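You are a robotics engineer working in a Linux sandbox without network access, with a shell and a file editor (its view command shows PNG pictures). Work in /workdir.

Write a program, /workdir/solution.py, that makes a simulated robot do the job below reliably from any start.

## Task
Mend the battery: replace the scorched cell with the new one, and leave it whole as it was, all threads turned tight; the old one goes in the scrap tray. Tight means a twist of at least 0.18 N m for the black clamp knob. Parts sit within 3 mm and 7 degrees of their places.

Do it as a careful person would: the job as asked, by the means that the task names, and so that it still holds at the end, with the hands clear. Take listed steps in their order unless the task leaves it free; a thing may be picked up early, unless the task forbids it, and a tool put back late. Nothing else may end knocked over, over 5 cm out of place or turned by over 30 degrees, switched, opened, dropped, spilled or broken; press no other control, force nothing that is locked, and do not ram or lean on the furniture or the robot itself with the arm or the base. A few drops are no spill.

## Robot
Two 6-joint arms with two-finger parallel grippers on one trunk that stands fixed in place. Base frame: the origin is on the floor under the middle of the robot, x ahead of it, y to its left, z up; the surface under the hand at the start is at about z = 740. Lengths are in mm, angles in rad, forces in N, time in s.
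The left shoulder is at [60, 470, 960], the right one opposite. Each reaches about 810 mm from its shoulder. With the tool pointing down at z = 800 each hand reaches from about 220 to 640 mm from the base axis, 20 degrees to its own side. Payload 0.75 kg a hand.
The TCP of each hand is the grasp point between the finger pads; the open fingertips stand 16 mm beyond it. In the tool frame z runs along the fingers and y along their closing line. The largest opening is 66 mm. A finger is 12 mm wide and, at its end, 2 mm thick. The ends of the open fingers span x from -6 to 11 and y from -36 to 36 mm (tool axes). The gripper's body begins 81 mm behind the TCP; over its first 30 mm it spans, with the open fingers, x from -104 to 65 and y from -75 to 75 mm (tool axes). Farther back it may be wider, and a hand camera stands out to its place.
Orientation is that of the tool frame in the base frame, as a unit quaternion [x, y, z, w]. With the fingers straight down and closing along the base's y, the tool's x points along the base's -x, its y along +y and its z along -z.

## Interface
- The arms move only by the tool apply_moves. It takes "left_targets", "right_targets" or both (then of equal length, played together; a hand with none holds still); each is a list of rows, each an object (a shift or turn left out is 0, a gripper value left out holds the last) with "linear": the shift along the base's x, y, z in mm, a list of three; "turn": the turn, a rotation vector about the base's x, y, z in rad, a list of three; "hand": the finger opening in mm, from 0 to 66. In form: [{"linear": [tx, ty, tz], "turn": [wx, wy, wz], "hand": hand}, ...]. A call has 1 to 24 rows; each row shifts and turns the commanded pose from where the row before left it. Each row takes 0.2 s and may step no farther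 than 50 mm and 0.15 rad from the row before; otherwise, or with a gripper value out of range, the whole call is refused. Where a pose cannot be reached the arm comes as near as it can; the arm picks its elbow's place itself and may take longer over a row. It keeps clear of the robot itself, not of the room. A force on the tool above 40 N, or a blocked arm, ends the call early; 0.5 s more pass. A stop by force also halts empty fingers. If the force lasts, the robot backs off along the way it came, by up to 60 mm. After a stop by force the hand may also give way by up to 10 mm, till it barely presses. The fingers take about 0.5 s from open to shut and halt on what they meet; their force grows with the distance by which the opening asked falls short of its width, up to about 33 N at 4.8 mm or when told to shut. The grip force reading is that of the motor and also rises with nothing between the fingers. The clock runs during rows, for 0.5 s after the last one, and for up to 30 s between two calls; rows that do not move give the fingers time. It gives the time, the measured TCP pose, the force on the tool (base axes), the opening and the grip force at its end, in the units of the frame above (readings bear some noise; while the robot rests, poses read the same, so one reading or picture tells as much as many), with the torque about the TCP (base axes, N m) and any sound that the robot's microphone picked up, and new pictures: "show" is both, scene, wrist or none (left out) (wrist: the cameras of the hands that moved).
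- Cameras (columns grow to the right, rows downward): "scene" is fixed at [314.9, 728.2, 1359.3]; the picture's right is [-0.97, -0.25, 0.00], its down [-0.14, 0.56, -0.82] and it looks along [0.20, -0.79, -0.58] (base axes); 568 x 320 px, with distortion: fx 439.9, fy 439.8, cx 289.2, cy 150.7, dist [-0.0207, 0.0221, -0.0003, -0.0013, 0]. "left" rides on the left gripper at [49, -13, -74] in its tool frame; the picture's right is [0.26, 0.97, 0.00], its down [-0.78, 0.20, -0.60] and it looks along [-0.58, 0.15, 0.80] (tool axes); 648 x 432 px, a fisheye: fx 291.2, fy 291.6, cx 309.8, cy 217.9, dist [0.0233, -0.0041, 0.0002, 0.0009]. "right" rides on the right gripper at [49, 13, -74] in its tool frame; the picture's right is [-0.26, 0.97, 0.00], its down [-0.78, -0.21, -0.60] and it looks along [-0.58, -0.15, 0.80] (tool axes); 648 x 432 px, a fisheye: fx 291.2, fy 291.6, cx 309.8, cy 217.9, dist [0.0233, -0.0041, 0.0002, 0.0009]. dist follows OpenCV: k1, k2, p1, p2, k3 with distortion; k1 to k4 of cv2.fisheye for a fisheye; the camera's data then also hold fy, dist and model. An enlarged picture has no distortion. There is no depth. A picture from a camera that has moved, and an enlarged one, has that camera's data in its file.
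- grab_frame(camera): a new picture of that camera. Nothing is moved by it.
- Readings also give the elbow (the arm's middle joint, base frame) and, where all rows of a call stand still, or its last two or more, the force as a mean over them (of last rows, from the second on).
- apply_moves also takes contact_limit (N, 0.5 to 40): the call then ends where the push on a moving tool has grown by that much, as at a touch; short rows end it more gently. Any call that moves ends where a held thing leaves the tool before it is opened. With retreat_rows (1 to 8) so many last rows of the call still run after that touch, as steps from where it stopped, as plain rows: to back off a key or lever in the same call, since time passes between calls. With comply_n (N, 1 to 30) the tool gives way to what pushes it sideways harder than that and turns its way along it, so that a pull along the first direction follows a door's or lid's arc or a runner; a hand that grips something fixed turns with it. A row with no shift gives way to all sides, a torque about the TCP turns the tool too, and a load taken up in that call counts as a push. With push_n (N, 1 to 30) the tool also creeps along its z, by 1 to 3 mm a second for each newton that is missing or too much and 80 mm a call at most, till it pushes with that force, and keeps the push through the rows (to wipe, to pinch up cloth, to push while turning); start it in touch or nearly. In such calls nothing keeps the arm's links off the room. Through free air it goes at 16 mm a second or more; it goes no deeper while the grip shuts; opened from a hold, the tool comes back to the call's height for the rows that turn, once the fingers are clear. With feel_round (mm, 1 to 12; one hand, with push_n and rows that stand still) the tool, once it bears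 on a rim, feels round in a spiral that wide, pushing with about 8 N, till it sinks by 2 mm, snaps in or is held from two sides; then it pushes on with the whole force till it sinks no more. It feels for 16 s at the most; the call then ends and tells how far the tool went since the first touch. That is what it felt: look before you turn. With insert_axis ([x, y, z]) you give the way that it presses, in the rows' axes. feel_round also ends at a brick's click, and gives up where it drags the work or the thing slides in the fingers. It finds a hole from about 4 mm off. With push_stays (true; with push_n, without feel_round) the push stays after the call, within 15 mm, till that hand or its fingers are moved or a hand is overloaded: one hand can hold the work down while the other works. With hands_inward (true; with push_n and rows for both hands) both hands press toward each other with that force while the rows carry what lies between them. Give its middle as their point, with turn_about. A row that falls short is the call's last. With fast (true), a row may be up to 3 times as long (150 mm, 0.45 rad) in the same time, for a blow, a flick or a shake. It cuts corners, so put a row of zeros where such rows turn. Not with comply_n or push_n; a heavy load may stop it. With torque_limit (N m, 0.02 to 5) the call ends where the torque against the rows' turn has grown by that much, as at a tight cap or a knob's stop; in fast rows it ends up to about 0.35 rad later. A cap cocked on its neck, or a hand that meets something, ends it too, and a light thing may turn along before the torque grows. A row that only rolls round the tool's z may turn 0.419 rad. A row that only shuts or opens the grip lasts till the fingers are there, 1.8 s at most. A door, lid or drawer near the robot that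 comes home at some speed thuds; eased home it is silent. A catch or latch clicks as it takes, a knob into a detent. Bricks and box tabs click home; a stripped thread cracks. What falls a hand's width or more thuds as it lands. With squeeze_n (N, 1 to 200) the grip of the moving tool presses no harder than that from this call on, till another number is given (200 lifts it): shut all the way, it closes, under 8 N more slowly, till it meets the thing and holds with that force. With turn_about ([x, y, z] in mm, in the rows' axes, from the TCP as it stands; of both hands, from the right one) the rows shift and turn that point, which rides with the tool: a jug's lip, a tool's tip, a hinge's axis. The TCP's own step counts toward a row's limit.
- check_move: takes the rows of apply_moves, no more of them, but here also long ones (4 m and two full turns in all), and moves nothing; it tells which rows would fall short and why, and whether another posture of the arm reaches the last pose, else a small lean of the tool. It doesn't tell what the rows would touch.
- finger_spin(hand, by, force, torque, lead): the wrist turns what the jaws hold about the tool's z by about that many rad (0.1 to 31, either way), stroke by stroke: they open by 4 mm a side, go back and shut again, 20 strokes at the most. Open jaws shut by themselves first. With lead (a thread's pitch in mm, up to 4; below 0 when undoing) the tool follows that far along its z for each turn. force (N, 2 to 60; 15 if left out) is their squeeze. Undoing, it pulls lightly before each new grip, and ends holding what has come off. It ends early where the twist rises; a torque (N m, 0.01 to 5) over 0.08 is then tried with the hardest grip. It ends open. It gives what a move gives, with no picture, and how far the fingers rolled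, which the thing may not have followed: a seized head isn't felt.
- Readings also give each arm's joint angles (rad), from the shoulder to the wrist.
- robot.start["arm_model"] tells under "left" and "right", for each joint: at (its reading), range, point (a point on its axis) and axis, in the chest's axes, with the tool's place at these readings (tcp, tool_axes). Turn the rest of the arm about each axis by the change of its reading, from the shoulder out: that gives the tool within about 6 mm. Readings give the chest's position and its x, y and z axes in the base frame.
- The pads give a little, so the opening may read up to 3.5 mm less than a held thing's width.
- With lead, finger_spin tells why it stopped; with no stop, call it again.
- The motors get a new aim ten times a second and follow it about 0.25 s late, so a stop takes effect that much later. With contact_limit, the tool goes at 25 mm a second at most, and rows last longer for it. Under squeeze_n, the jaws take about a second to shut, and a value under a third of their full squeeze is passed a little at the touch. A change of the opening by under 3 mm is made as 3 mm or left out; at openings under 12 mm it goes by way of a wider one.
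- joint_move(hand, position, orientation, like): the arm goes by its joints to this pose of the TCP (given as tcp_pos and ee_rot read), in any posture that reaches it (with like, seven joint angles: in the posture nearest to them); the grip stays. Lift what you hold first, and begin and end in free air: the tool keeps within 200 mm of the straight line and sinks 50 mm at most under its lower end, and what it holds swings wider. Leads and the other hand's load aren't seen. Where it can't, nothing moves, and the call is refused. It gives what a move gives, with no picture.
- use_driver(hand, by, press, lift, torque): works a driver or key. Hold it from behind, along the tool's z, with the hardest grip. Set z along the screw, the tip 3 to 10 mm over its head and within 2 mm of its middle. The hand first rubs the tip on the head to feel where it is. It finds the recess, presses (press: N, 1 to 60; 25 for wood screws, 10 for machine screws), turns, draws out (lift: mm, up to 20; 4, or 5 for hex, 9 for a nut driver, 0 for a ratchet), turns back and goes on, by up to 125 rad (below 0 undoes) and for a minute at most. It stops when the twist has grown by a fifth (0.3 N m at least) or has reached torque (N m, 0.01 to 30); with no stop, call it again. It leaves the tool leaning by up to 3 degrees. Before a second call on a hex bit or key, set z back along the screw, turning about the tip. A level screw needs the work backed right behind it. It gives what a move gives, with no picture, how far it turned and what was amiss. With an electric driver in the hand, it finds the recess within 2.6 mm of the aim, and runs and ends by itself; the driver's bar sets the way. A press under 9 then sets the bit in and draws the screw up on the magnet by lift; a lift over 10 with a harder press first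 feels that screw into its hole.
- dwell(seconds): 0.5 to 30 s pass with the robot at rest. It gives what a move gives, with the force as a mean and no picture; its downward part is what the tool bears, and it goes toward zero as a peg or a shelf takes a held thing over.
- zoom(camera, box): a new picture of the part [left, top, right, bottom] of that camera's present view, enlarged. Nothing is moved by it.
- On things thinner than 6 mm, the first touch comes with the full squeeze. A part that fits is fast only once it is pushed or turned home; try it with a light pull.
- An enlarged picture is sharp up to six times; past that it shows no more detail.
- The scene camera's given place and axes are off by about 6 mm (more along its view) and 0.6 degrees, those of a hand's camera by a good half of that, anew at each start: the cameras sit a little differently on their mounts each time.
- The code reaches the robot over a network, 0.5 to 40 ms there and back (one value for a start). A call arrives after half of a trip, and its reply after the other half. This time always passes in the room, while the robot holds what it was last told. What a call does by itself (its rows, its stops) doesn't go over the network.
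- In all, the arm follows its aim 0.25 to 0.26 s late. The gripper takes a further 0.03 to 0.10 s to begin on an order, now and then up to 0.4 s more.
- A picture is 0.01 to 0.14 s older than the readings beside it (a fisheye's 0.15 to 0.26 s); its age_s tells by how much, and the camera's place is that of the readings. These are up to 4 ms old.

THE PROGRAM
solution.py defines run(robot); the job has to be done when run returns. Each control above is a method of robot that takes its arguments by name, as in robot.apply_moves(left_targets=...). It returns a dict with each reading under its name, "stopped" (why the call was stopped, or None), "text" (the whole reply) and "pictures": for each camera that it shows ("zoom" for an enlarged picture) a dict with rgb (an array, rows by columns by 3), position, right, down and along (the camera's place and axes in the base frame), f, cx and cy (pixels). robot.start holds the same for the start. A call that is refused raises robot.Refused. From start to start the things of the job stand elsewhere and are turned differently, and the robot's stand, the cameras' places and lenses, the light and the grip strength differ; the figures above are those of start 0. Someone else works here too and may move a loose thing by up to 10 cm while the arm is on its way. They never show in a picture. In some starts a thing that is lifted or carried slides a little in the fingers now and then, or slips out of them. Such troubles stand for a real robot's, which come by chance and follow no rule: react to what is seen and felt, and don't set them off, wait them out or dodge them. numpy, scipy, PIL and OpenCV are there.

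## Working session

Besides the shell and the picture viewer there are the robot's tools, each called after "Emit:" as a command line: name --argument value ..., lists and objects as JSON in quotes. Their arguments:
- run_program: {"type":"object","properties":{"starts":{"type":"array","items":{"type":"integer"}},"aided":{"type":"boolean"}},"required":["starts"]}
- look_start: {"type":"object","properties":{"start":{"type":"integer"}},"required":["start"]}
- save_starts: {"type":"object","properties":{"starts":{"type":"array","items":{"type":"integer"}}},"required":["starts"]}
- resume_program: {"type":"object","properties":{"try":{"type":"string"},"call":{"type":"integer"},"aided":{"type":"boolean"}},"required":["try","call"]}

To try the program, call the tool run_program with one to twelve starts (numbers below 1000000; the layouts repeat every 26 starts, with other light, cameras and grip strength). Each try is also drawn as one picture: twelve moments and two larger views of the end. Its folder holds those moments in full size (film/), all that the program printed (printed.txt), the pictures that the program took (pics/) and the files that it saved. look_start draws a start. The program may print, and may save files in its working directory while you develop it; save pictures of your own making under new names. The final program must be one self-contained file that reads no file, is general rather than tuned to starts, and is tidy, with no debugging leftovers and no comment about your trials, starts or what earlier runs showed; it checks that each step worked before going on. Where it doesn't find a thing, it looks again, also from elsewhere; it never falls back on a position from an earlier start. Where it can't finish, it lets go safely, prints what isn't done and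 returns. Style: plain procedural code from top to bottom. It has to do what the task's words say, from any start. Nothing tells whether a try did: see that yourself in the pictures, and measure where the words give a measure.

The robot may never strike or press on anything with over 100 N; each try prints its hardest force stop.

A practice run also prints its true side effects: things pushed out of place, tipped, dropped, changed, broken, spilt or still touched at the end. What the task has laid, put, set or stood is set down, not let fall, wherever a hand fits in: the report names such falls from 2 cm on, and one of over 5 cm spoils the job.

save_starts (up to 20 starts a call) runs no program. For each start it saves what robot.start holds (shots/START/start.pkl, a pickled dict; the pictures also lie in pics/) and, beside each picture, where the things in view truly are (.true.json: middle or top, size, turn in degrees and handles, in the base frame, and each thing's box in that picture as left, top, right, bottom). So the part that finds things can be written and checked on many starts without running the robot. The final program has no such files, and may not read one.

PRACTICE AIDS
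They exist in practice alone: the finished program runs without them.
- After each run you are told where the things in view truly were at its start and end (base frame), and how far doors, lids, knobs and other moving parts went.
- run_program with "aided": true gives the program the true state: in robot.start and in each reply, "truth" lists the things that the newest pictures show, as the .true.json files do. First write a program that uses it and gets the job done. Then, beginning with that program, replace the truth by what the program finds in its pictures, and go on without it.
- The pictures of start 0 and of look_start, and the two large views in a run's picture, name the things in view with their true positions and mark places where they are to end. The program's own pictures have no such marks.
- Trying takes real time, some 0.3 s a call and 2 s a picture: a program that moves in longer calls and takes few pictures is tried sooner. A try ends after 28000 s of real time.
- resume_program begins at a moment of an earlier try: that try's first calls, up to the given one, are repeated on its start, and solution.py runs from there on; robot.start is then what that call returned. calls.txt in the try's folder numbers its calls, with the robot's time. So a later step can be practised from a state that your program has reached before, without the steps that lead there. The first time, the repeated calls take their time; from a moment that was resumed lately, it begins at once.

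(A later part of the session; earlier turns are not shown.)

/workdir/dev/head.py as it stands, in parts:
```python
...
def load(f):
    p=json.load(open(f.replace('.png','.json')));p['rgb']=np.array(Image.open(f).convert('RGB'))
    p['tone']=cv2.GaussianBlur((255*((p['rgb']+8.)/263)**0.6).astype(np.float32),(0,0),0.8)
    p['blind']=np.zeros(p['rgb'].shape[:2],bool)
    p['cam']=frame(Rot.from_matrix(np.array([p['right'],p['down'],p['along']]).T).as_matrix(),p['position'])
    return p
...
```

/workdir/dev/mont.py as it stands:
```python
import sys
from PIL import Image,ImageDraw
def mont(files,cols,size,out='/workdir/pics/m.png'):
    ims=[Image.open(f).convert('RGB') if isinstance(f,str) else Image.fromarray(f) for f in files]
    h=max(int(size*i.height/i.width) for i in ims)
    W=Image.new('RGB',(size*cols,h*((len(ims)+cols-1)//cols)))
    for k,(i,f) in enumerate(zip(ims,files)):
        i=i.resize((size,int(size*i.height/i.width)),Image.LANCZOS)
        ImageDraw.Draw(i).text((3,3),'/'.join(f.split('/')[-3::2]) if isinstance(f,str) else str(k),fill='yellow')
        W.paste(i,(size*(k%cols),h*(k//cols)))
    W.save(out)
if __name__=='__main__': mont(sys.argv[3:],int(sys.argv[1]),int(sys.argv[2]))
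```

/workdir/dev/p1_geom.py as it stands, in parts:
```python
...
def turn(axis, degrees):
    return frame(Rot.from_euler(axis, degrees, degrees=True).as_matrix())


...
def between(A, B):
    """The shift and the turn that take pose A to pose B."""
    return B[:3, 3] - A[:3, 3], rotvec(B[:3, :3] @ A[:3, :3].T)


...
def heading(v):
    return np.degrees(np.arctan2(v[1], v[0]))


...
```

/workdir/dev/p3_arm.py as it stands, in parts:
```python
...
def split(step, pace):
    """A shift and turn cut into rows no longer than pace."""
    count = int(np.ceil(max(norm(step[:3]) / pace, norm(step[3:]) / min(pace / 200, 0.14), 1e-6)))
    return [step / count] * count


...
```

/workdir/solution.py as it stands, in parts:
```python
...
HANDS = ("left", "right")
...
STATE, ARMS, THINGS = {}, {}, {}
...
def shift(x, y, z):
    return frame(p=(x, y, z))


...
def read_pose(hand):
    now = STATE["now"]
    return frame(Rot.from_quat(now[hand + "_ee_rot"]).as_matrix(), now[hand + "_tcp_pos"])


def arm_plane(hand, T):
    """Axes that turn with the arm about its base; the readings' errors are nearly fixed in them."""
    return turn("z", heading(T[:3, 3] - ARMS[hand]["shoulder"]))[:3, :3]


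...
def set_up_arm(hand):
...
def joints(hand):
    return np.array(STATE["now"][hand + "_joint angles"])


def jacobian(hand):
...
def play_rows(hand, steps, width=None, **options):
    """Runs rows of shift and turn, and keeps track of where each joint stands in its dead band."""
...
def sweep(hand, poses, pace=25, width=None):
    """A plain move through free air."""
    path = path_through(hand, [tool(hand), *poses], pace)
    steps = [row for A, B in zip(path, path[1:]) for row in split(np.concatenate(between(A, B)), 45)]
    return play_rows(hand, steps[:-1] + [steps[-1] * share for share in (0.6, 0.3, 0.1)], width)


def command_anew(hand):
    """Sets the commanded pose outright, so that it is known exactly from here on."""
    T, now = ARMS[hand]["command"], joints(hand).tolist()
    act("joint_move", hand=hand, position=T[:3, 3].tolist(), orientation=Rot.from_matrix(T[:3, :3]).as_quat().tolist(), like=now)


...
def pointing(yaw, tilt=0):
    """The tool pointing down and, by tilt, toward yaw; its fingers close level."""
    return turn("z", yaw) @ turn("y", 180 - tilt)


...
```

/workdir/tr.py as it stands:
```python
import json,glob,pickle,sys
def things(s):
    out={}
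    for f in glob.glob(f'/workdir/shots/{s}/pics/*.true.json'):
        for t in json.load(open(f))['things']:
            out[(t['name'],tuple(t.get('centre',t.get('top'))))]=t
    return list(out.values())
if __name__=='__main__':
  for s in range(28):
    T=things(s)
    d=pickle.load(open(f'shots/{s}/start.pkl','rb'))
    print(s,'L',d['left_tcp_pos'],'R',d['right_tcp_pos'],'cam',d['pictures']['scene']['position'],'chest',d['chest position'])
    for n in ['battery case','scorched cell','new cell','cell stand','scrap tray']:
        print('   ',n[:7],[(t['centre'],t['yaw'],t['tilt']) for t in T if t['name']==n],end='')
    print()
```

```bash
cd /workdir && for r in runs/005_start2 runs/005_start9; do ls -l --time-style=full-iso $r $r/pics | awk '{print $7,$9}' | sort | sed -n '4p;5p;$p'; tail -1 $r/calls.txt; done; grep . runs/010_start2/printed.txt | grep -vE "err |fit|error" | sed -n 1,60p | cut -c1-200
```

```text
 
 
00:07:46.509641847 film
138 139.2 s dwell
 
 
00:07:45.749641819 film
138 142.8 s dwell
mount (array([-1.95, -1.98, -3.78]), array([-0.,  0.,  0.]))
7 t 11.6 real 13 looked [-53.13  54.62 127.68] z-axis deg [ 13.53 -12.45] yaw -45.7 F [-4.9, 3.4, 0.4] M [0.06, 0.01, 0.03] w 66.0 0.1
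   exact 14 True 6 calls [-0.25  0.26 -0.08] [ 0.29  0.28 -0.23]
15 t 27.3 real 29 above [  2.12   0.04 129.17] z-axis deg [ 0.3  -0.51] yaw -169.1 F [4.3, -3.2, -1.4] M [0.05, 0.01, -0.08] w 42.1 0.0
16 t 29.2 real 30 free [  2.32  -0.76 129.37] z-axis deg [ 0.52 -0.74] yaw -83.7 F [4.8, -4.7, -0.7] M [0.06, 0.03, -0.1] w 42.1 0.1
17 t 30.5 real 32 free [  1.92  -1.76 131.27] z-axis deg [ 0.33 -0.89] yaw 2.3 F [0.6, 1.2, -1.1] M [0.05, -0.04, -0.03] w 42.1 0.1
18 t 31.9 real 33 free [  2.82  -2.46 129.07] z-axis deg [ 0.65 -1.09] yaw 88.5 F [8.3, -7.5, -0.5] M [0.05, 0.01, -0.07] w 42.1 0.0
19 t 34.6 real 35 free [  2.12  -1.26 130.27] z-axis deg [ 0.45 -0.74] yaw -168.0 F [3.4, -2.5, -1.0] M [0.03, 0.04, 0.06] w 42.1 0.0
   exact 21 True 2 calls [0.08 0.06 0.13] [0.39 0.28 0.25]
21 t 38.2 real 38 ready [ -0.08  -0.06 103.87] z-axis deg [ 0.28 -0.39] yaw -170.2 F [0.2, -0.5, 1.5] M [-0.04, -0.03, -0.03] w 42.1 0.0
23 t 41.9 real 47 turned [ -0.08   0.44 104.37] z-axis deg [ 0.16 -0.25] yaw 86.9 F [3.8, -1.3, 7.9] M [0.07, 0.14, -0.12] w 26.3 32.9
24 t 43.2 real 50 open [  0.72   0.04 104.17] z-axis deg [ 0.4  -0.51] yaw 87.2 F [3.5, -4.0, 0.0] M [0.05, 0.08, 0.01] w 42.4 0.2
KNOB [-0.17  0.13 84.8 ] 0.8410584523054098
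   exact 29 True 2 calls [-0.02  0.58 -0.39] [-0.41 -0.15  0.63]
29 t 50.0 real 61 ready [  0.02  -0.58 105.19] z-axis deg [-0.14  0.41] yaw -170.6 F [-7.7, 7.3, -1.2] M [-0.01, -0.04, -0.04] w 42.4 0.1
31 t 53.7 real 71 turned [  0.82  -1.88 105.89] z-axis deg [0.18 0.29] yaw 86.7 F [3.6, -1.4, 7.4] M [0.06, 0.02, -0.09] w 26.5 33.1
32 t 55.4 real 76 open [  1.52  -2.28 105.79] z-axis deg [0.34 0.12] yaw 87.1 F [3.5, -2.1, 0.2] M [0.05, 0.05, -0.04] w 42.4 0.1
KNOB [-0.25 -0.02 85.23] 0.8787255588698893
   exact 35 True 0 calls [-0.19  0.65  1.27] [-0.55 -0.1  -0.07]
35 t 58.1 real 81 ready [  0.19  -0.65 103.97] z-axis deg [-0.1   0.55] yaw -169.9 F [-4.4, 4.4, 1.0] M [-0.07, 0.02, 0.08] w 42.4 0.0
37 t 62.5 real 91 turned [  0.19  -1.15 104.67] z-axis deg [-0.04  0.39] yaw 86.0 F [4.2, -3.0, 6.2] M [0.11, 0.09, -0.07] w 26.3 32.7
38 t 63.4 real 92 open [  0.19  -2.55 104.57] z-axis deg [-0.05  0.05] yaw 86.4 F [0.4, -0.6, 1.6] M [0.09, 0.07, -0.05] w 42.1 0.2
KNOB [-0.08  0.05 86.32] 0.8494635182521835
   exact 48 True 7 calls [ 0.88 -0.44  1.  ] [-0.17  0.23 -0.02]
48 t 78.6 real 109 ready [ -0.88   0.44 105.32] z-axis deg [0.23 0.17] yaw -170.0 F [3.4, -0.9, -1.9] M [0.06, 0.01, -0.07] w 42.1 0.2
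50 t 82.7 real 120 turned [ -0.38  -0.06 106.42] z-axis deg [ 0.47 -0.34] yaw 87.3 F [5.5, -3.4, 0.0] M [0.02, -0.07, -0.08] w 26.3 32.7
51 t 83.6 real 121 open [ -0.08  -0.96 106.62] z-axis deg [ 0.63 -0.51] yaw 87.8 F [9.2, -7.6, -1.9] M [0.01, 0.06, -0.08] w 42.1 0.0
KNOB [ 0.21  0.14 86.95] 0.8965680257635924
   exact 60 True 6 calls [-0.17  0.21 -0.27] [-0.21  0.31  0.04]
60 t 96.3 real 135 ready [  0.17  -0.21 107.22] z-axis deg [0.31 0.21] yaw -170.0 F [-2.8, 2.7, 1.1] M [-0.1, -0.06, 0.02] w 42.1 0.1
62 t 99.9 real 142 turned [  0.47   0.39 106.42] z-axis deg [0.06 0.34] yaw 87.1 F [0.2, 0.4, 6.4] M [0.04, 0.19, -0.05] w 26.5 32.6
63 t 101.2 real 143 open [  1.17  -0.31 106.32] z-axis deg [0.29 0.08] yaw 87.3 F [2.8, -2.7, 0.2] M [0.03, 0.07, 0.03] w 42.4 0.1
KNOB [ 0.07 -0.03 87.19] 0.8918722985130966
   exact 75 False 9 calls [1.64 0.66 1.23] [ 0.1  -0.13  0.29]
75 t 119.7 real 162 ready [ -1.64  -0.66 105.96] z-axis deg [-0.13 -0.1 ] yaw -170.3 F [7.3, -6.8, -1.8] M [0.03, 0.01, -0.03] w 42.4 0.2
77 t 123.3 real 170 turned [  0.66   2.55 106.76] z-axis deg [-0.13 -0.35] yaw 87.3 F [4.9, -4.6, 0.2] M [0.02, 0.0, -0.09] w 26.0 33.5
78 t 124.2 real 172 open [  0.56   2.25 106.86] z-axis deg [-0.21 -0.44] yaw 87.8 F [2.5, -2.3, -1.5] M [0.06, -0.01, -0.09] w 42.1 0.1
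KNOB [ 0.28  0.16 88.3 ] 0.881822609268648
   exact 88 True 7 calls [0.31 0.34 0.58] [-0.32 -0.18 -0.07]
88 t 139.3 real 187 ready [ -0.31  -0.34 107.72] z-axis deg [-0.18  0.32] yaw -169.9 F [-7.1, 6.4, 0.8] M [-0.09, 0.0, 0.09] w 42.1 0.0
90 t 142.9 real 195 turned [  0.29   0.06 108.22] z-axis deg [-0.16  0.3 ] yaw 86.8 F [3.4, -2.0, 6.4] M [0.14, 0.5, -0.13] w 26.0 33.2
91 t 143.6 real 196 open [  1.39  -0.94 108.32] z-axis deg [0.24 0.04] yaw 87.1 F [-1.2, 1.2, 0.6] M [0.01, 0.05, -0.09] w 42.1 0.1
KNOB [ 0.12  0.13 88.9 ] 0.8531580392852625
   exact 102 True 8 calls [ 0.58 -0.2  -0.31] [ 0.28 -0.06  0.04]
102 t 160.3 real 212 ready [ -0.58   0.2  109.21] z-axis deg [-0.06 -0.28] yaw -170.0 F [-0.3, -0.1, -1.3] M [0.1, 0.0, 0.08] w 42.1 0.2
104 t 164.4 real 219 turned [  0.62   1.2  110.11] z-axis deg [-0.06 -0.69] yaw 86.9 F [5.3, -5.1, 1.3] M [0.23, 0.15, -0.13] w 26.3 32.8
105 t 165.3 real 221 open [  1.72   0.5  110.31] z-axis deg [ 0.19 -0.79] yaw 87.7 F [1.2, 0.1, -1.4] M [0.03, -0.07, 0.04] w 42.4 0.1
KNOB [ 0.23  0.23 89.76] 0.9035909031694306
   exact 112 True 4 calls [ 0.19 -0.97  0.34] [-0.68 -0.07 -0.24]
112 t 174.9 real 231 ready [ -0.19   0.97 109.42] z-axis deg [-0.07  0.68] yaw -169.8 F [1.3, -0.7, 1.3] M [0.0, 0.06, -0.09] w 42.4 0.1
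114 t 178.6 real 237 turned [ -0.39  -0.33 109.52] z-axis deg [-0.04  0.41] yaw 87.2 F [2.1, -0.8, 2.4] M [-0.02, -0.02, -0.07] w 26.5 33.0
115 t 179.5 real 239 open [  0.01   0.37 109.42] z-axis deg [0.21 0.48] yaw 87.9 F [0.9, 0.4, 0.5] M [0.01, 0.06, -0.09] w 42.4 0.1
KNOB [ 0.23  0.02 89.99] 0.9178552001958212
   exact 118 True 0 calls [-0.35 -0.45  0.68] [-0.34 -0.02 -1.02]
118 t 182.2 real 243 ready [  0.35   0.45 109.31] z-axis deg [-0.02  0.34] yaw -169.0 F [-0.2, 0.1, 0.9] M [0.04, 0.07, 0.11] w 42.4 0.0
120 t 186.4 real 252 turned [  0.65  -0.35 109.31] z-axis deg [0.08 0.  ] yaw 87.0 F [1.7, -0.7, 2.8] M [-0.01, -0.06, -0.13] w 26.3 33.0
121 t 187.4 real 254 open [  1.05   0.15 109.21] z-axis deg [0.18 0.24] yaw 87.7 F [1.0, -1.3, 0.8] M [-0.02, 0.07, -0.05] w 42.1 0.0
KNOB [ 0.2   0.03 90.11] 0.8770173604233407
   exact 130 True 6 calls [ 0.53 -0.02 -0.33] [0.1  0.66 0.15]
130 t 200.8 real 268 ready [ -0.53   0.02 110.44] z-axis deg [ 0.66 -0.1 ] yaw -170.2 F [8.9, -7.1, -1.1] M [0.0, 0.1, -0.05] w 42.1 0.2
```

```bash
cd /workdir && python3 - <<'E'
import pickle
for s in (1,2,3,4,6,7): print(s,pickle.load(open(f'shots/{s}/start.pkl','rb'))['left_tcp_pos'])
E
cat > dev/x3.py <<'E'
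def run(robot):
    import pickle
    STATE.update(robot=robot,now=robot.start)
    for h in HANDS: set_up_arm(h)
    keys=[pickle.load(open(f'/workdir/shots/{s}/start.pkl','rb'))['left_tcp_pos'] for s in (1,2,3,4,6,7)] if False else KEYS
    mode=int(np.argmin(norm(np.array(keys)-robot.start['left_tcp_pos'],axis=1)));print('mode',mode)
    sweep('right',[shift(300,-380,1050)@pointing(0)])
    h='left';C=shift(450,140,900)@pointing(-40);ARMS[h]['command']=C;command_anew(h)
    P=arm_plane(h,C);L=[];rng=np.random.default_rng(mode)
    def go(rows,tag):
        play_rows(h,rows);n=STATE['now']
        L.append(dict(tag=tag,rows=np.array(rows),cmd=ARMS[h]['command'],read=read_pose(h),q=joints(h),F=n[h+'_wrist_force'],M=n[h+'_moment'],J=jacobian(h),elbow=n[h+'_elbow'],t=n['t']))
    go([np.zeros(6)],'0')
    tri=[1]*12+[-1]*24+[1]*24+[-1]*12
    if mode in(0,1):
        for j,s in ([(4,.002),(3,.002),(5,.002)],[(0,.001),(1,.002),(2,.002)])[mode]:
            for d in tri: go([jacobian(h)[:,j]*s*d],'j%d'%j)
    if mode==2:
        for j,s in ((0,.4),(1,.5),(2,1)):
            for d in tri: go([np.r_[P[:,j]*s*d,0,0,0]],'c%d'%j)
    if mode in(3,4):
        x=np.zeros(3)
        for k in range(150):
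            d=rng.normal(size=3)*[1,1,1]*rng.choice([.3,1,2.5])-.15*x;x+=d;n=(1,3)[mode-3]
            go([np.r_[d/n,0,0,0]]*n,'r')
    if mode==5:
        x=np.zeros(6)
        for k in range(200):
            d=(rng.normal(size=6)*rng.choice([.002,.005,.01])-.15*x)*(rng.random(6)<.4);x+=d
            go([jacobian(h)@d],'rj')
    pickle.dump((L,robot.start['arm_model'],robot.start['chest position']),open('log.pkl','wb'))
E
python3 - <<'E'
import pickle
k=[pickle.load(open(f'/workdir/shots/{s}/start.pkl','rb'))['left_tcp_pos'] for s in (1,2,3,4,6,7)]
open('/workdir/dev/keys.py','w').write('KEYS=%r\n'%k)
E
cat dev/p[0-4]_*.py dev/keys.py dev/x3.py dev/dbg.py > solution.py
```

```text
1 [314.1, 163.0, 1074.6]
2 [297.2, 193.9, 1084.8]
3 [314.1, 163.2, 1081.8]
4 [399.9, 278.9, 1065.9]
6 [391.2, 272.8, 999.0]
7 [305.6, 179.8, 1085.7]
```

Emit:
run_program --starts '[1,2,3,4,6,7]'

```text
start 1: the program ran to its end; ended at 163 s after 219 calls; force stops 0; side effects: none; picture: runs/012_start1/film.png
truly, at the start (base frame, mm): green cell middle [484.0, 69.0, 782.0], turned -90.0 degrees; green cell middle [456.0, 69.0, 782.0], turned -90.0 degrees; new cell middle [426.0, 220.0, 772.0], turned -28.0 degrees; blue contact lid middle [470.0, 55.0, 817.0], turned -90.0 degrees; black clamp knob middle [470.0, 55.0, 832.0], turned -90.0 degrees; scorched cell middle [456.0, 41.0, 782.0], turned -90.0 degrees; scrap top [396.0, -99.0, 744.0], turned -107.0 degrees; scrap tray middle [396.0, -99.0, 754.0], turned -107.0 degrees; battery case middle [470.0, 55.0, 790.0], turned -90.0 degrees; brass contact ring middle [520.0, -270.0, 744.0], turned -90.0 degrees; cell stand middle [490.0, 195.0, 750.0], turned -90.0 degrees; ball bearing middle [485.0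, -335.0, 745.0], turned -90.0 degrees; leaflet middle [661.0, 72.0, 873.0], turned -97.0 degrees; blue spacer middle [595.0, -270.0, 744.0], turned -90.0 degrees; brass contact ring middle [555.0, -335.0, 744.0], turned -90.0 degrees; blue blade fuse middle [468.0, 376.0, 758.0], turned -90.0 degrees
truly, at the end (base frame, mm): green cell middle [484.0, 69.0, 782.0], turned -90.0 degrees; green cell middle [484.0, 41.0, 782.0], turned -90.0 degrees; green cell middle [456.0, 69.0, 782.0], turned -90.0 degrees; new cell middle [426.0, 220.0, 772.0], turned -28.0 degrees; blue contact lid middle [470.0, 55.0, 817.0], turned -90.0 degrees; black clamp knob middle [470.0, 55.0, 832.0], turned -90.0 degrees; scorched cell middle [456.0, 41.0, 782.0], turned -90.0 degrees; scrap top [396.0, -99.0, 744.0], turned -107.0 degrees; cell stand middle [490.0, 195.0, 750.0], turned -90.0 degrees; battery case middle [470.0, 55.0, 790.0], turned -90.0 degrees; leaflet middle [661.0, 72.0, 873.0], turned -97.0 degrees; blue blade fuse middle [468.0, 376.0, 758.0], turned -90.0 degrees; green terminal plug middle [520.0, 376.0, 757.0], turned -90.0 degrees; scrap tray middle [396.0, -99.0, 754.0], turned -107.0 degrees; orange terminal plug middle [576.0, 376.0, 757.0], turned -90.0 degrees; green terminal plug middle [520.0, 428.0, 757.0], turned 90.0 degrees

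start 2: the program ran to its end; ended at 160 s after 219 calls; force stops 0; side effects: none; picture: runs/012_start2/film.png
truly, at the start (base frame, mm): green cell middle [484.0, 119.0, 782.0], turned -90.0 degrees; green cell middle [456.0, 119.0, 782.0], turned -90.0 degrees; new cell middle [380.0, 131.0, 772.0], turned 32.0 degrees; blue contact lid middle [470.0, 105.0, 817.0], turned -90.0 degrees; black clamp knob middle [470.0, 105.0, 832.0], turned -90.0 degrees; scorched cell middle [456.0, 91.0, 782.0], turned -90.0 degrees; scrap top [352.0, -44.0, 744.0], turned 67.0 degrees; scrap tray middle [352.0, -44.0, 754.0], turned 67.0 degrees; battery case middle [470.0, 105.0, 790.0], turned -90.0 degrees; cell stand middle [490.0, 245.0, 750.0], turned -90.0 degrees; brass contact ring middle [520.0, -220.0, 744.0], turned -90.0 degrees; ball bearing middle [485.0, -285.0, 745.0], turned -90.0 degrees; blue blade fuse middle [468.0, 426.0, 758.0], turned -90.0 degrees
truly, at the end (base frame, mm): green cell middle [484.0, 119.0, 782.0], turned -90.0 degrees; green cell middle [484.0, 91.0, 782.0], turned -90.0 degrees; green cell middle [456.0, 119.0, 782.0], turned -90.0 degrees; new cell middle [380.0, 131.0, 772.0], turned 32.0 degrees; blue contact lid middle [470.0, 105.0, 817.0], turned -90.0 degrees; black clamp knob middle [470.0, 105.0, 832.0], turned -90.0 degrees; scorched cell middle [456.0, 91.0, 782.0], turned -90.0 degrees; scrap top [352.0, -44.0, 744.0], turned 67.0 degrees; battery case middle [470.0, 105.0, 790.0], turned -90.0 degrees; cell stand middle [490.0, 245.0, 750.0], turned -90.0 degrees; scrap tray middle [352.0, -44.0, 754.0], turned 67.0 degrees; green terminal plug middle [520.0, 426.0, 757.0], turned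 -90.0 degrees; leaflet middle [773.0, 144.0, 873.0], turned -100.0 degrees; orange terminal plug middle [576.0, 426.0, 757.0], turned -90.0 degrees; ball bearing middle [485.0, -355.0, 745.0], turned -90.0 degrees; slotted pad middle [520.0, 478.0, 747.0], turned -90.0 degrees

start 3: the program ran to its end; ended at 162 s after 219 calls; force stops 0; side effects: none; picture: runs/012_start3/film.png
truly, at the start (base frame, mm): green cell middle [484.0, 119.0, 782.0], turned -90.0 degrees; green cell middle [456.0, 119.0, 782.0], turned -90.0 degrees; new cell middle [311.0, 48.0, 772.0], turned -125.0 degrees; blue contact lid middle [470.0, 105.0, 817.0], turned -90.0 degrees; black clamp knob middle [470.0, 105.0, 832.0], turned -90.0 degrees; scorched cell middle [456.0, 91.0, 782.0], turned -90.0 degrees; scrap top [448.0, -64.0, 744.0], turned -96.0 degrees; scrap tray middle [448.0, -64.0, 754.0], turned -96.0 degrees; battery case middle [470.0, 105.0, 790.0], turned -90.0 degrees; brass contact ring middle [520.0, -220.0, 744.0], turned -90.0 degrees; ball bearing middle [485.0, -285.0, 745.0], turned -90.0 degrees; cell stand middle [490.0, 245.0, 750.0], turned -90.0 degrees; blue spacer middle [595.0, -220.0, 744.0], turned -90.0 degrees; brass contact ring middle [555.0, -285.0, 744.0], turned -90.0 degrees; ball bearing middle [485.0, -355.0, 745.0], turned -90.0 degrees; red spacer middle [625.0, -285.0, 744.0], turned -90.0 degrees
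truly, at the end (base frame, mm): green cell middle [484.0, 119.0, 782.0], turned -90.0 degrees; green cell middle [484.0, 91.0, 782.0], turned -90.0 degrees; green cell middle [456.0, 119.0, 782.0], turned -90.0 degrees; new cell middle [311.0, 48.0, 772.0], turned -125.0 degrees; blue contact lid middle [470.0, 105.0, 817.0], turned -90.0 degrees; black clamp knob middle [470.0, 105.0, 832.0], turned -90.0 degrees; scorched cell middle [456.0, 91.0, 782.0], turned -90.0 degrees; scrap top [448.0, -64.0, 744.0], turned -96.0 degrees; battery case middle [470.0, 105.0, 790.0], turned -90.0 degrees; cell stand middle [490.0, 245.0, 750.0], turned -90.0 degrees; scrap tray middle [448.0, -64.0, 754.0], turned -96.0 degrees; leaflet middle [734.0, 89.0, 873.0], turned -90.0 degrees; blue blade fuse middle [468.0, 426.0, 758.0], turned -90.0 degrees; ball bearing middle [485.0, -355.0, 745.0], turned -90.0 degrees; red blade fuse middle [468.0, 478.0, 758.0], turned -90.0 degrees; ball bearing middle [485.0, -285.0, 745.0], turned -90.0 degrees

start 4: the program ran to its end; ended at 114 s after 153 calls; force stops 0; side effects: none; picture: runs/012_start4/film.png
truly, at the start (base frame, mm): green cell middle [534.0, 91.0, 782.0], turned -90.0 degrees; green cell middle [506.0, 119.0, 782.0], turned -90.0 degrees; new cell middle [430.0, 109.0, 772.0], turned 162.0 degrees; blue contact lid middle [520.0, 105.0, 817.0], turned -90.0 degrees; black clamp knob middle [520.0, 105.0, 832.0], turned -90.0 degrees; scorched cell middle [506.0, 91.0, 782.0], turned -90.0 degrees; scrap top [413.0, -2.0, 744.0], turned -111.0 degrees; scrap tray middle [413.0, -2.0, 754.0], turned -111.0 degrees; cell stand middle [540.0, 245.0, 750.0], turned -90.0 degrees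; blue blade fuse middle [518.0, 426.0, 758.0], turned -90.0 degrees; battery case middle [520.0, 105.0, 790.0], turned -90.0 degrees; green terminal plug middle [570.0, 426.0, 757.0], turned -90.0 degrees; red blade fuse middle [518.0, 478.0, 758.0], turned -90.0 degrees; green terminal plug middle [570.0, 478.0, 757.0], turned 90.0 degrees; orange terminal plug middle [626.0, 426.0, 757.0], turned -90.0 degrees; slotted pad middle [570.0, 478.0, 747.0], turned -90.0 degrees
truly, at the end (base frame, mm): green cell middle [534.0, 119.0, 782.0], turned -90.0 degrees; green cell middle [534.0, 91.0, 782.0], turned -90.0 degrees; green cell middle [506.0, 119.0, 782.0], turned -90.0 degrees; new cell middle [430.0, 109.0, 772.0], turned 162.0 degrees; blue contact lid middle [520.0, 105.0, 817.0], turned -90.0 degrees; black clamp knob middle [520.0, 105.0, 832.0], turned -90.0 degrees; scorched cell middle [506.0, 91.0, 782.0], turned -90.0 degrees; scrap top [413.0, -2.0, 744.0], turned -111.0 degrees; battery case middle [520.0, 105.0, 790.0], turned -90.0 degrees; cell stand middle [540.0, 245.0, 750.0], turned -90.0 degrees; scrap tray middle [413.0, -2.0, 754.0], turned -111.0 degrees; leaflet middle [749.0, 120.0, 873.0], turned -94.0 degrees; blue blade fuse middle [518.0, 426.0, 758.0], turned -90.0 degrees; green terminal plug middle [570.0, 426.0, 757.0], turned -90.0 degrees; orange terminal plug middle [626.0, 426.0, 757.0], turned -90.0 degrees; red blade fuse middle [518.0, 478.0, 758.0], turned -90.0 degrees

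start 6: the program ran to its end; ended at 173 s after 153 calls; force stops 0; side effects: none; picture: runs/012_start6/film.png
truly, at the start (base frame, mm): green cell middle [484.0, 119.0, 782.0], turned -90.0 degrees; green cell middle [456.0, 119.0, 782.0], turned -90.0 degrees; new cell middle [545.0, 260.0, 772.0], turned -169.0 degrees; blue contact lid middle [470.0, 105.0, 817.0], turned -90.0 degrees; black clamp knob middle [470.0, 105.0, 832.0], turned -90.0 degrees; scorched cell middle [456.0, 91.0, 782.0], turned -90.0 degrees; scrap top [497.0, -65.0, 744.0], turned -87.0 degrees; cell stand middle [490.0, 245.0, 750.0], turned -90.0 degrees; blue blade fuse middle [468.0, 426.0, 758.0], turned -90.0 degrees; battery case middle [470.0, 105.0, 790.0], turned -90.0 degrees; green terminal plug middle [520.0, 426.0, 757.0], turned -90.0 degrees; red blade fuse middle [468.0, 478.0, 758.0], turned -90.0 degrees; orange terminal plug middle [576.0, 426.0, 757.0], turned -90.0 degrees; green terminal plug middle [520.0, 478.0, 757.0], turned 90.0 degrees; slotted pad middle [520.0, 478.0, 747.0], turned -90.0 degrees; yellow blade fuse middle [468.0, 530.0, 758.0], turned -90.0 degrees
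truly, at the end (base frame, mm): green cell middle [484.0, 119.0, 782.0], turned -90.0 degrees; green cell middle [484.0, 91.0, 782.0], turned -90.0 degrees; green cell middle [456.0, 119.0, 782.0], turned -90.0 degrees; new cell middle [545.0, 260.0, 772.0], turned -169.0 degrees; blue contact lid middle [470.0, 105.0, 817.0], turned -90.0 degrees; black clamp knob middle [470.0, 105.0, 832.0], turned -90.0 degrees; scorched cell middle [456.0, 91.0, 782.0], turned -90.0 degrees; scrap top [497.0, -65.0, 744.0], turned -87.0 degrees; battery case middle [470.0, 105.0, 790.0], turned -90.0 degrees; cell stand middle [490.0, 245.0, 750.0], turned -90.0 degrees; scrap tray middle [497.0, -65.0, 754.0], turned -87.0 degrees; blue blade fuse middle [468.0, 426.0, 758.0], turned -90.0 degrees; green terminal plug middle [520.0, 426.0, 757.0], turned -90.0 degrees; leaflet middle [760.0, 103.0, 873.0], turned -93.0 degrees; orange terminal plug middle [576.0, 426.0, 757.0], turned -90.0 degrees; red blade fuse middle [468.0, 478.0, 758.0], turned -90.0 degrees

start 7: the program ran to its end; ended at 149 s after 203 calls; force stops 0; side effects: none; picture: runs/012_start7/film.png
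truly, at the start (base frame, mm): green cell middle [484.0, 41.0, 782.0], turned -90.0 degrees; new cell middle [349.0, 148.0, 772.0], turned 72.0 degrees; blue contact lid middle [470.0, 55.0, 817.0], turned -90.0 degrees; black clamp knob middle [470.0, 55.0, 832.0], turned -90.0 degrees; scorched cell middle [456.0, 41.0, 782.0], turned -90.0 degrees; scrap top [317.0, -2.0, 744.0], turned 1.0 degrees; scrap tray middle [317.0, -2.0, 754.0], turned 1.0 degrees; battery case middle [470.0, 55.0, 790.0], turned -90.0 degrees; brass contact ring middle [520.0, -270.0, 744.0], turned -90.0 degrees; ball bearing middle [485.0, -335.0, 745.0], turned -90.0 degrees; cell stand middle [490.0, 195.0, 750.0], turned -90.0 degrees; blue spacer middle [595.0, -270.0, 744.0], turned -90.0 degrees; brass contact ring middle [555.0, -335.0, 744.0], turned -90.0 degrees; blue blade fuse middle [468.0, 376.0, 758.0], turned -90.0 degrees; ball bearing middle [485.0, -405.0, 745.0], turned -90.0 degrees; green terminal plug middle [520.0, 376.0, 757.0], turned -90.0 degrees
truly, at the end (base frame, mm): green cell middle [484.0, 69.0, 782.0], turned -90.0 degrees; green cell middle [484.0, 41.0, 782.0], turned -90.0 degrees; green cell middle [456.0, 69.0, 782.0], turned -90.0 degrees; new cell middle [349.0, 148.0, 772.0], turned 72.0 degrees; blue contact lid middle [470.0, 55.0, 817.0], turned -90.0 degrees; black clamp knob middle [470.0, 55.0, 832.0], turned -90.0 degrees; scorched cell middle [456.0, 41.0, 782.0], turned -90.0 degrees; scrap top [317.0, -2.0, 744.0], turned 1.0 degrees; cell stand middle [490.0, 195.0, 750.0], turned -90.0 degrees; battery case middle [470.0, 55.0, 790.0], turned -90.0 degrees; scrap tray middle [317.0, -2.0, 754.0], turned 1.0 degrees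; leaflet middle [712.0, 60.0, 873.0], turned -71.0 degrees; green terminal plug middle [520.0, 376.0, 757.0], turned -90.0 degrees; orange terminal plug middle [576.0, 376.0, 757.0], turned -90.0 degrees; slotted pad middle [520.0, 428.0, 747.0], turned -90.0 degrees; black relay middle [576.0, 428.0, 762.0], turned 90.0 degrees
```

```bash
cd /workdir && cat > dev/plot.py <<'E'
import numpy as np,cv2
def plot(series,w=430,h=260,title=''):
    im=np.full((h,w,3),255,np.uint8);X=np.concatenate([np.asarray(s[0],float) for s in series]);Y=np.concatenate([np.asarray(s[1],float) for s in series])
    x0,x1,y0,y1=X.min(),X.max(),Y.min(),Y.max();cols=[(200,0,0),(0,0,200),(0,150,0),(200,120,0),(150,0,150),(0,150,150),(0,0,0)]
    f=lambda x,y:np.c_[35+(np.asarray(x)-x0)/(x1-x0+1e-9)*(w-45),h-18-(np.asarray(y)-y0)/(y1-y0+1e-9)*(h-36)]
    if y0<0<y1: cv2.polylines(im,[f([x0,x1],[0,0]).astype(np.int32)],False,(200,200,200))
    for k,s in enumerate(series):
        P=(f(s[0],s[1])*16).astype(np.int32)
        if len(s)>2:
            for p in P: cv2.circle(im,tuple(p),28,cols[k%7],-1,cv2.LINE_AA,4)
        else: cv2.polylines(im,[P],False,cols[k%7],1,cv2.LINE_AA,4)
    T=lambda t,p:cv2.putText(im,t,p,0,.38,(0,0,0),1,cv2.LINE_AA)
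    T(title,(80,11));T('%.3g'%y1,(0,22));T('%.3g'%y0,(0,h-18));T('%.3g'%x0,(30,h-4));T('%.3g'%x1,(w-40,h-4));return im
E
cat > dev/an12.py <<'E'
from head import *
from plot import plot
def get(s):
    L,model,chest=pickle.load(open(f'/workdir/runs/012_start{s}/log.pkl','rb'))
    for l in L:
        l['lag']=1000*np.linalg.solve(l['J'],np.concatenate(between(l['read'],l['cmd'])))
        l['x']=1000*np.linalg.solve((l['J']+L[0]['J'])/2,np.concatenate(between(L[0]['read'],l['read'])))
        l['u']=l['x']+l['lag'];l['xq']=1000*np.delete(l['q']-L[0]['q'],2)
        l['tau']=l['J'].T@np.r_[np.array(l['F'])/1000,l['M']]
    return L
if __name__=='__main__':
  ims=[]
  for s in (2,1):
    L=get(s)
    for j in range(6):
        S=[l for l in L if l['tag']=='j%d'%j]
        if not S: continue
        k=np.arange(len(S))
        ims.append(plot([(k,[l['u'][j] for l in S]),(k,[l['x'][j] for l in S]),(k,[l['xq'][j] for l in S])],title='joint %d cmd/read'%j))
        ims.append(plot([(k,np.array([l['xq'][i] for l in S])-S[0]['xq'][i] if i!=j else 0*k) for i in range(6)],title='others'))
  mont(ims,4,430)
E
cd dev && python3 an12.py
```

```text
(no output)
```

View /workdir/pics/m.png

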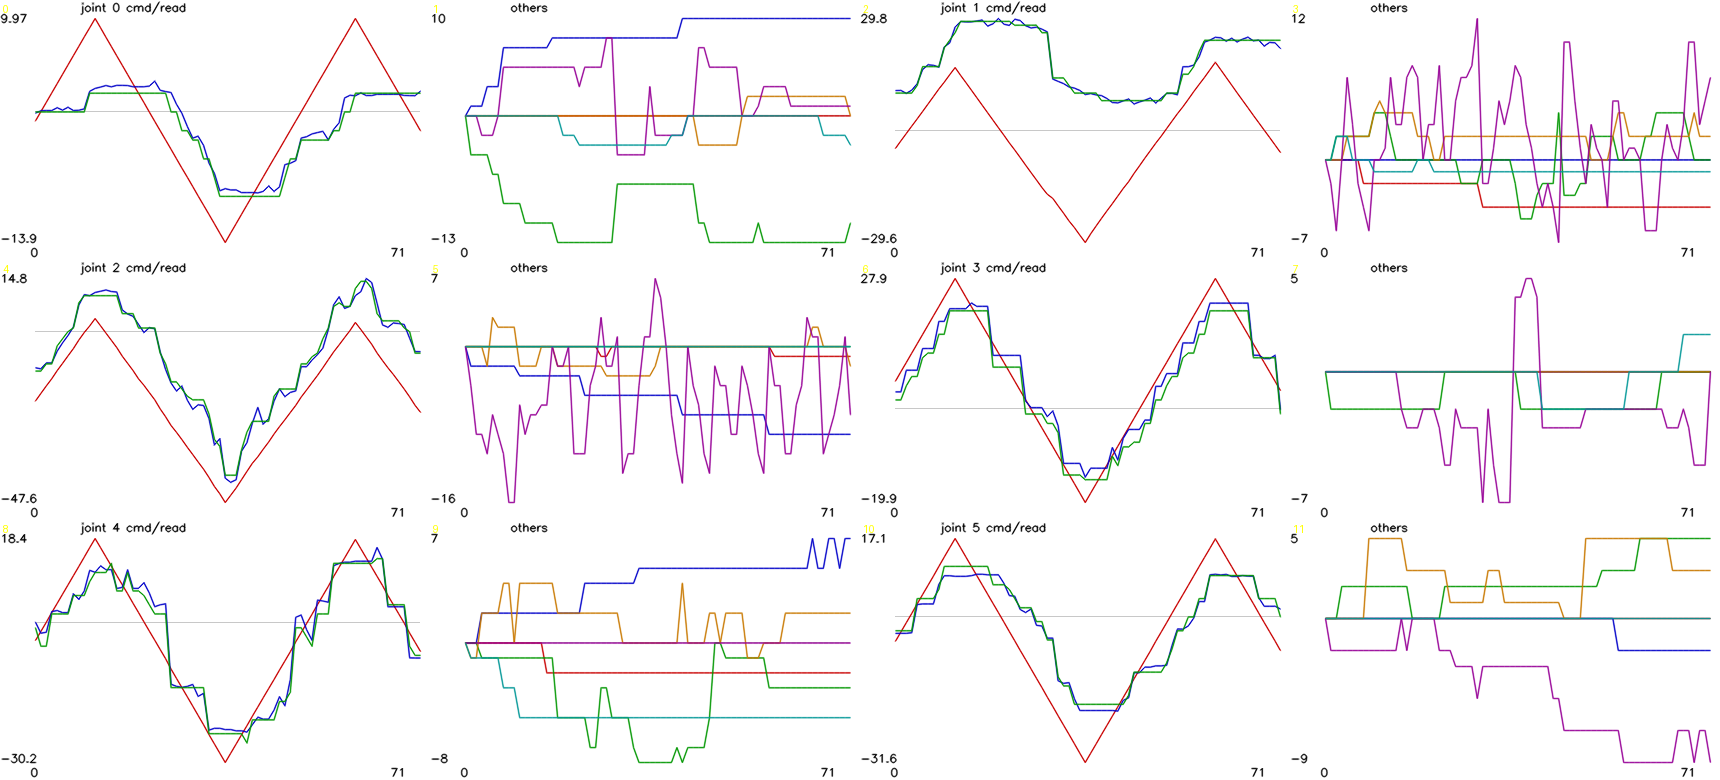

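```bash
cd /workdir/dev && cat > an12b.py <<'E'
from an12 import *
ims=[]
L=get(3);P=turn('z',heading(L[0]['read'][:3,3]-[60,470,0]))[:3,:3]
for j in range(3):
    S=[l for l in L if l['tag']=='c%d'%j];k=np.arange(len(S))
    X=np.array([(l['read'][:3,3]-S[0]['read'][:3,3])@P for l in S]);U=np.array([(l['cmd'][:3,3]-S[0]['cmd'][:3,3])@P for l in S])
    ims.append(plot([(k,X[:,0]),(k,X[:,1]),(k,X[:,2]),(k,U[:,j])],title='cart %d r t z cmd'%j))
    ims.append(plot([(k,[l['lag'][i] for l in S]) for i in range(6)],title='lags'))
for s in (4,6,7):
    S=get(s)[:90];k=np.arange(len(S))
    X=np.array([(l['read'][:3,3]-l['cmd'][:3,3])@P for l in S])
    ims.append(plot([(k,X[:,0]),(k,X[:,1]),(k,X[:,2])],title='read-cmd %d'%s))
    ims.append(plot([(k,[l['lag'][i] for l in S]) for i in range(6)],title='lags'))
mont(ims,4,430)
E
python3 an12b.py
```

```text
(no output)
```

View /workdir/pics/m.png

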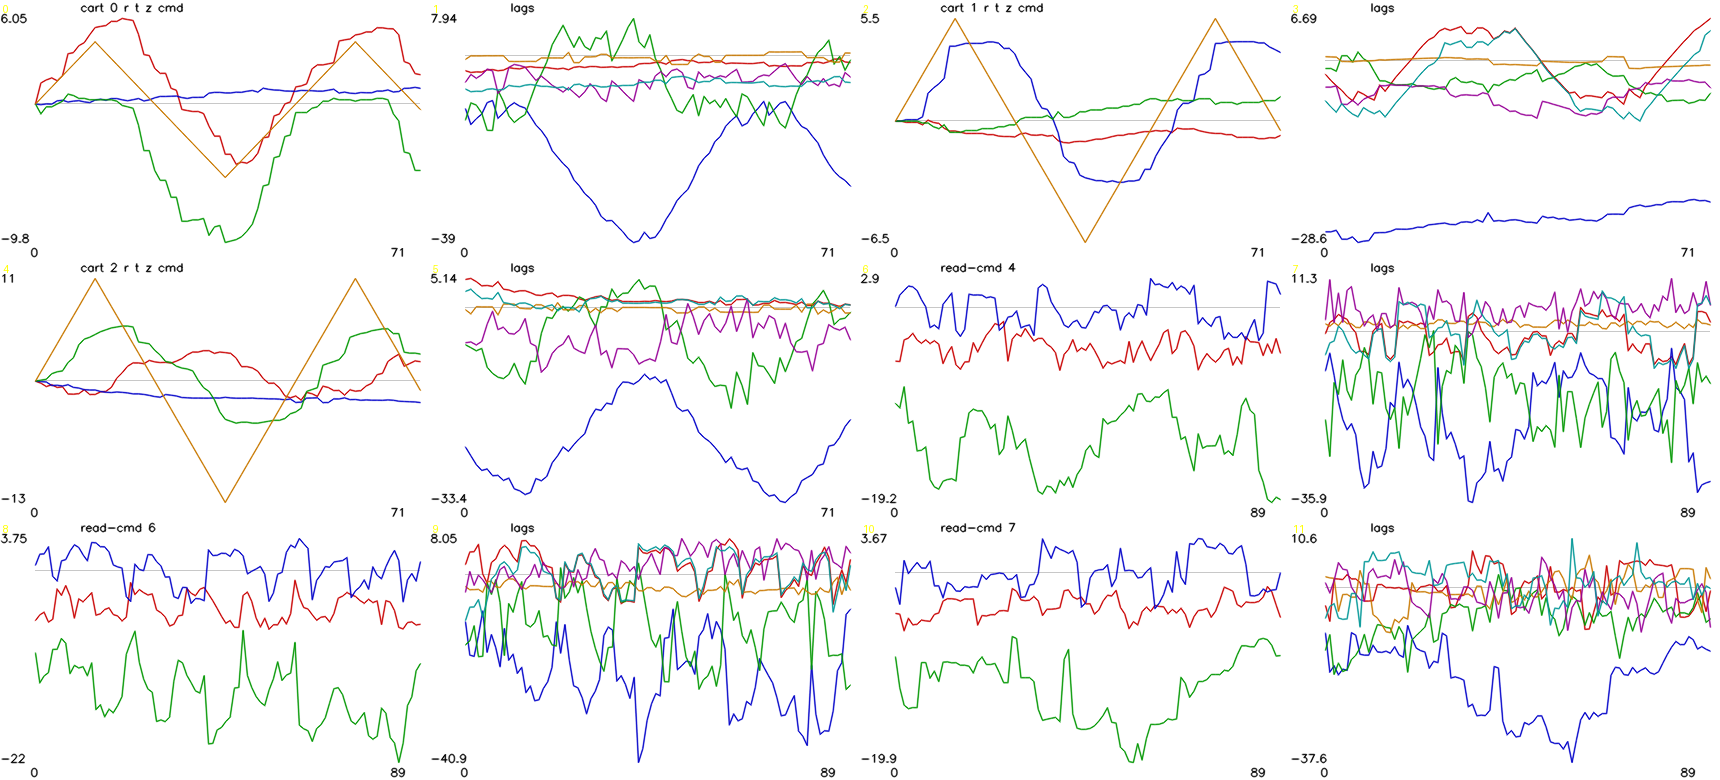

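```bash
cd /workdir/dev && cat > an12c.py <<'E'
from an12 import *
from scipy.optimize import least_squares
sp=lambda x,w:w*np.logaddexp(0,x/w)
for s in (3,4,6,7):
    L=get(s);P=turn('z',heading(L[0]['read'][:3,3]-[60,470,0]))[:3,:3]
    lag=np.array([l['lag'] for l in L[:-1]]);J=np.array([l['J'] for l in L[1:]])
    du=np.array([1000*np.linalg.solve(l['J'],l['rows'].sum(0)) for l in L[1:]])
    dX=np.array([np.concatenate(between(a['read'],b['read'])) for a,b in zip(L,L[1:])])
    def res(p):
        c,h,a,b=p[:24].reshape(4,6);w=p[24]*h
        e=lag+du-c;dx=a*(sp(e-h,w)-sp(-e-h,w))+b*du
        r=np.einsum('nij,nj->ni',J,dx/1000)-dX;return np.c_[r[:,:3]@P,r[:,3:]*150]
    p0=np.r_[lag.mean(0),4,14,8,3,3,4,[1]*6,[0]*6,.1]
    o=least_squares(lambda p:np.r_[res(p).ravel(),(p-p0)*np.r_[[.02]*12,[.5]*13]],p0,loss='soft_l1',f_scale=.3)
    print(s,'\n',o.x[:24].reshape(4,6),o.x[24],'\n rms',res(o.x).std(0),'move',dX[:,:3].std(0))
    F=np.array([np.r_[l['F']@P,l['M']@P] for l in L]);A=np.c_[np.array([l['lag'] for l in L])-o.x[:6],np.ones(len(L))]
    B=np.linalg.lstsq(A,F,rcond=None)[0];print(B.T[:3],(A@B-F).std(0))
print(np.linalg.inv(L[0]['J'])[:,:3]@P*1000)
E
python3 an12c.py
```

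```text
3 
 [[ -0.2  -24.43  -4.05   1.44  -5.58  -2.29]
 [  5.96  14.52   6.84   2.79   2.11   6.45]
 [  1.32   1.02   0.73   0.98   0.73   0.9 ]
 [ -0.04  -0.04   0.03   0.     0.19   0.03]] 0.13799912348012627 
 rms [0.29 0.18 0.37 0.12 0.14 0.05] move [0.39 0.38 0.56]
[[-0.01 -0.3   0.78  0.03  0.88 -0.04  0.65]
 [ 0.02 -0.   -0.02  0.14 -0.03  0.05  0.25]
 [-0.03  0.12  0.19  0.05  0.12  0.01 -0.44]] [1.78 0.52 0.5  0.02 0.04 0.02]
4 
 [[ -0.68 -19.59 -13.83   1.64   5.26   0.53]
 [  5.75  13.39   7.39   0.53   1.34   7.75]
 [  1.28   0.92   0.84   0.97   0.75   1.31]
 [ -0.01   0.     0.04  -0.02   0.09  -0.06]] 0.15263115356499046 
 rms [0.39 0.28 0.56 0.16 0.17 0.09] move [1.07 0.97 1.54]
[[ 0.26 -0.25  0.66  0.89  0.63 -0.24  0.26]
 [ 0.07  0.01  0.01  0.08  0.02  0.01 -0.08]
 [ 0.01  0.14  0.19  0.1   0.1  -0.02 -0.66]] [2.04 0.47 0.57 0.02 0.06 0.03]
6 
 [[  0.89 -22.7  -13.4   -2.61   4.09   0.4 ]
 [  7.41  15.57  10.26  -0.59   1.88   6.15]
 [  1.15   1.13   0.96   0.62   0.65   1.07]
 [ -0.01   0.     0.09  -0.02   0.29  -0.01]] 0.15473763410056016 
 rms [0.49 0.2  0.68 0.21 0.24 0.09] move [1.32 1.1  1.86]
[[ 0.18 -0.24  0.63 -0.08  0.68 -0.1   0.89]
 [ 0.08  0.01  0.02  0.01  0.03  0.01 -0.05]
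 [ 0.02  0.12  0.16 -0.02  0.12 -0.01 -0.62]] [2.03 0.46 0.63 0.02 0.06 0.02]
7 
 [[  0.62 -23.05  -6.82  -0.1   -1.55   0.12]
 [  7.1   14.62   6.41   3.95   2.18   6.14]
 [  1.22   0.82   0.82   0.79   1.14   1.14]
 [ -0.01  -0.     0.1    0.21  -0.09  -0.11]] 0.19037818692587574 
 rms [0.6  0.44 0.61 0.36 0.34 0.22] move [1.59 1.57 1.35]
[[ 0.07 -0.3   0.44 -0.12  0.74 -0.03 -0.11]
 [ 0.07  0.01 -0.01  0.03  0.    0.02 -0.01]
 [-0.    0.12  0.14 -0.01  0.08  0.01 -0.49]] [1.97 0.55 0.61 0.04 0.07 0.04]
[[ 0.   -1.96  0.  ]
 [ 3.69  0.   -1.01]
 [-6.52 -0.   -1.67]
 [ 0.   -0.05  0.  ]
 [ 2.83 -0.    2.68]
 [-0.01 -1.94 -0.01]]
```

```bash
cd /workdir && cat > dev/lay.py <<'E'
import sys;sys.path.insert(0,'/workdir')
from tr import things
import numpy as np
def layout(s):
    T=things(s);o={}
    for t in T:
        if t['name'] in('battery case','new cell','scrap tray','cell stand'): o[t['name'].split()[-1]]=(*t['centre'][:2],t['yaw'])
        if t['name']=='leaflet' and -60<t['centre'][1]<330: o['leaflet']=(*t['centre'][:2],t['yaw'])
    return o
if __name__=='__main__':
  for s in range(26):
    o=layout(s);d=lambda p:'%d/%d'%(np.hypot(p[0]-60,p[1]-470),np.hypot(p[0]-60,p[1]+470))
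    print(s,' '.join('%s(%d,%d%s)%s'%(k[:4],*o[k][:2],',%d'%o[k][2] if k in('tray','leaflet') else '',d(o[k]) if k!='leaflet' else '') for k in('case','cell','tray','leaflet') if k in o))
E
python3 dev/lay.py; grep -h "  error" runs/010_start2/printed.txt | head -16
```

```text
0 case(520,155)557/776 cell(604,181)616/848 tray(464,-9,-70)626/612
1 case(470,55)583/666 cell(426,220)443/781 tray(396,-99,-107)660/500 leaf(661,72,-97)
2 case(470,105)548/706 cell(380,131)466/680 tray(352,-44,67)591/516
3 case(470,105)548/706 cell(311,48)491/575 tray(448,-64,-96)660/561
4 case(520,105)587/736 cell(430,109)516/687 tray(413,-2,-111)589/586
5 case(470,-95)698/555 cell(397,61)529/628
6 case(470,105)548/706 cell(545,260)528/876
7 case(470,55)583/666 cell(349,148)432/682 tray(317,-2,1)537/533
8 case(520,105)587/736 cell(445,203)468/775
9 case(520,105)587/736 cell(629,153)651/843 tray(590,-62,-70)750/668
10 case(520,155)557/776 cell(476,319)442/891 tray(479,17,-116)617/642
11 case(470,105)548/706 cell(409,226)425/778 tray(550,-40,-81)707/651
12 case(520,105)587/736 cell(373,207)408/745 tray(458,-40,-94)646/585
13 case(470,105)548/706 cell(543,49)640/708 tray(473,-54,-70)667/586
14 case(470,55)583/666 cell(579,0)700/700 tray(532,-107,-75)745/595
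15 case(470,55)583/666 cell(361,237)380/768
16 case(470,105)548/706 cell(360,19)541/573 tray(467,-46,-94)657/587
17 case(470,105)548/706 cell(408,189)447/745 tray(455,-49,-112)652/577
18 case(470,105)548/706 cell(366,118)466/662 tray(446,-55,-151)651/566
19 cell(556,172)578/811 tray(407,-61,-84)634/536
20 case(470,105)548/706 cell(414,4)585/591 tray(347,117,69)454/653
21 case(520,155)557/776 cell(606,150)632/826 tray(474,-7,-94)631/621
22 case(470,55)583/666 cell(403,191)442/744 tray(442,-115,-85)698/521
23 case(520,155)557/776 cell(440,401)386/950 tray(520,6,-88)653/661
24 case(520,155)557/776 cell(577,240)565/878 tray(540,3,-74)669/673
25 case(520,155)557/776 cell(632,98)682/806 tray(400,144,-121)471/701
   error [ 0.04 -1.78  0.38] [ 1.67 -0.27 -1.36]
   error [ 1.25 -0.32 -0.53] [ 1.52 -0.43 -0.68]
   error [ 1.18 -0.39 -0.41] [ 1.77 -0.64 -0.73]
   error [ 0.41 -0.63 -0.73] [ 1.67 -0.65 -1.19]
   error [ 0.8  -0.57 -0.68] [ 1.67 -0.59 -1.23]
   error [ 1.25 -0.1  -0.68] [ 1.5  -0.38 -1.29]
   error [ 1.28 -0.14 -0.84] [ 1.47 -0.41 -1.43]
   error [ 0.58 -0.07 -0.78] [ 1.35 -0.02 -1.3 ]
   error [ 0.64 -0.24 -0.69] [ 1.39 -0.59 -1.29]
   error [ 0.51 -0.26 -0.88] [ 1.37 -0.36 -1.02]
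   error [ 1.37  0.49 -0.69] [ 1.16 -0.61 -1.05]
   error [ 1.34  0.56 -0.56] [ 1.33 -0.37 -0.93]
   error [ 1.05 -0.78 -0.21] [ 1.95 -0.64 -1.21]
   error [ 1.54 -0.44  0.  ] [ 2.15 -0.44 -1.24]
   error [ 0.4  -0.22 -0.7 ] [ 1.84 -0.03 -1.33]
   error [ 1.31 -0.47 -0.39] [ 1.58 -0.35 -0.84]
```

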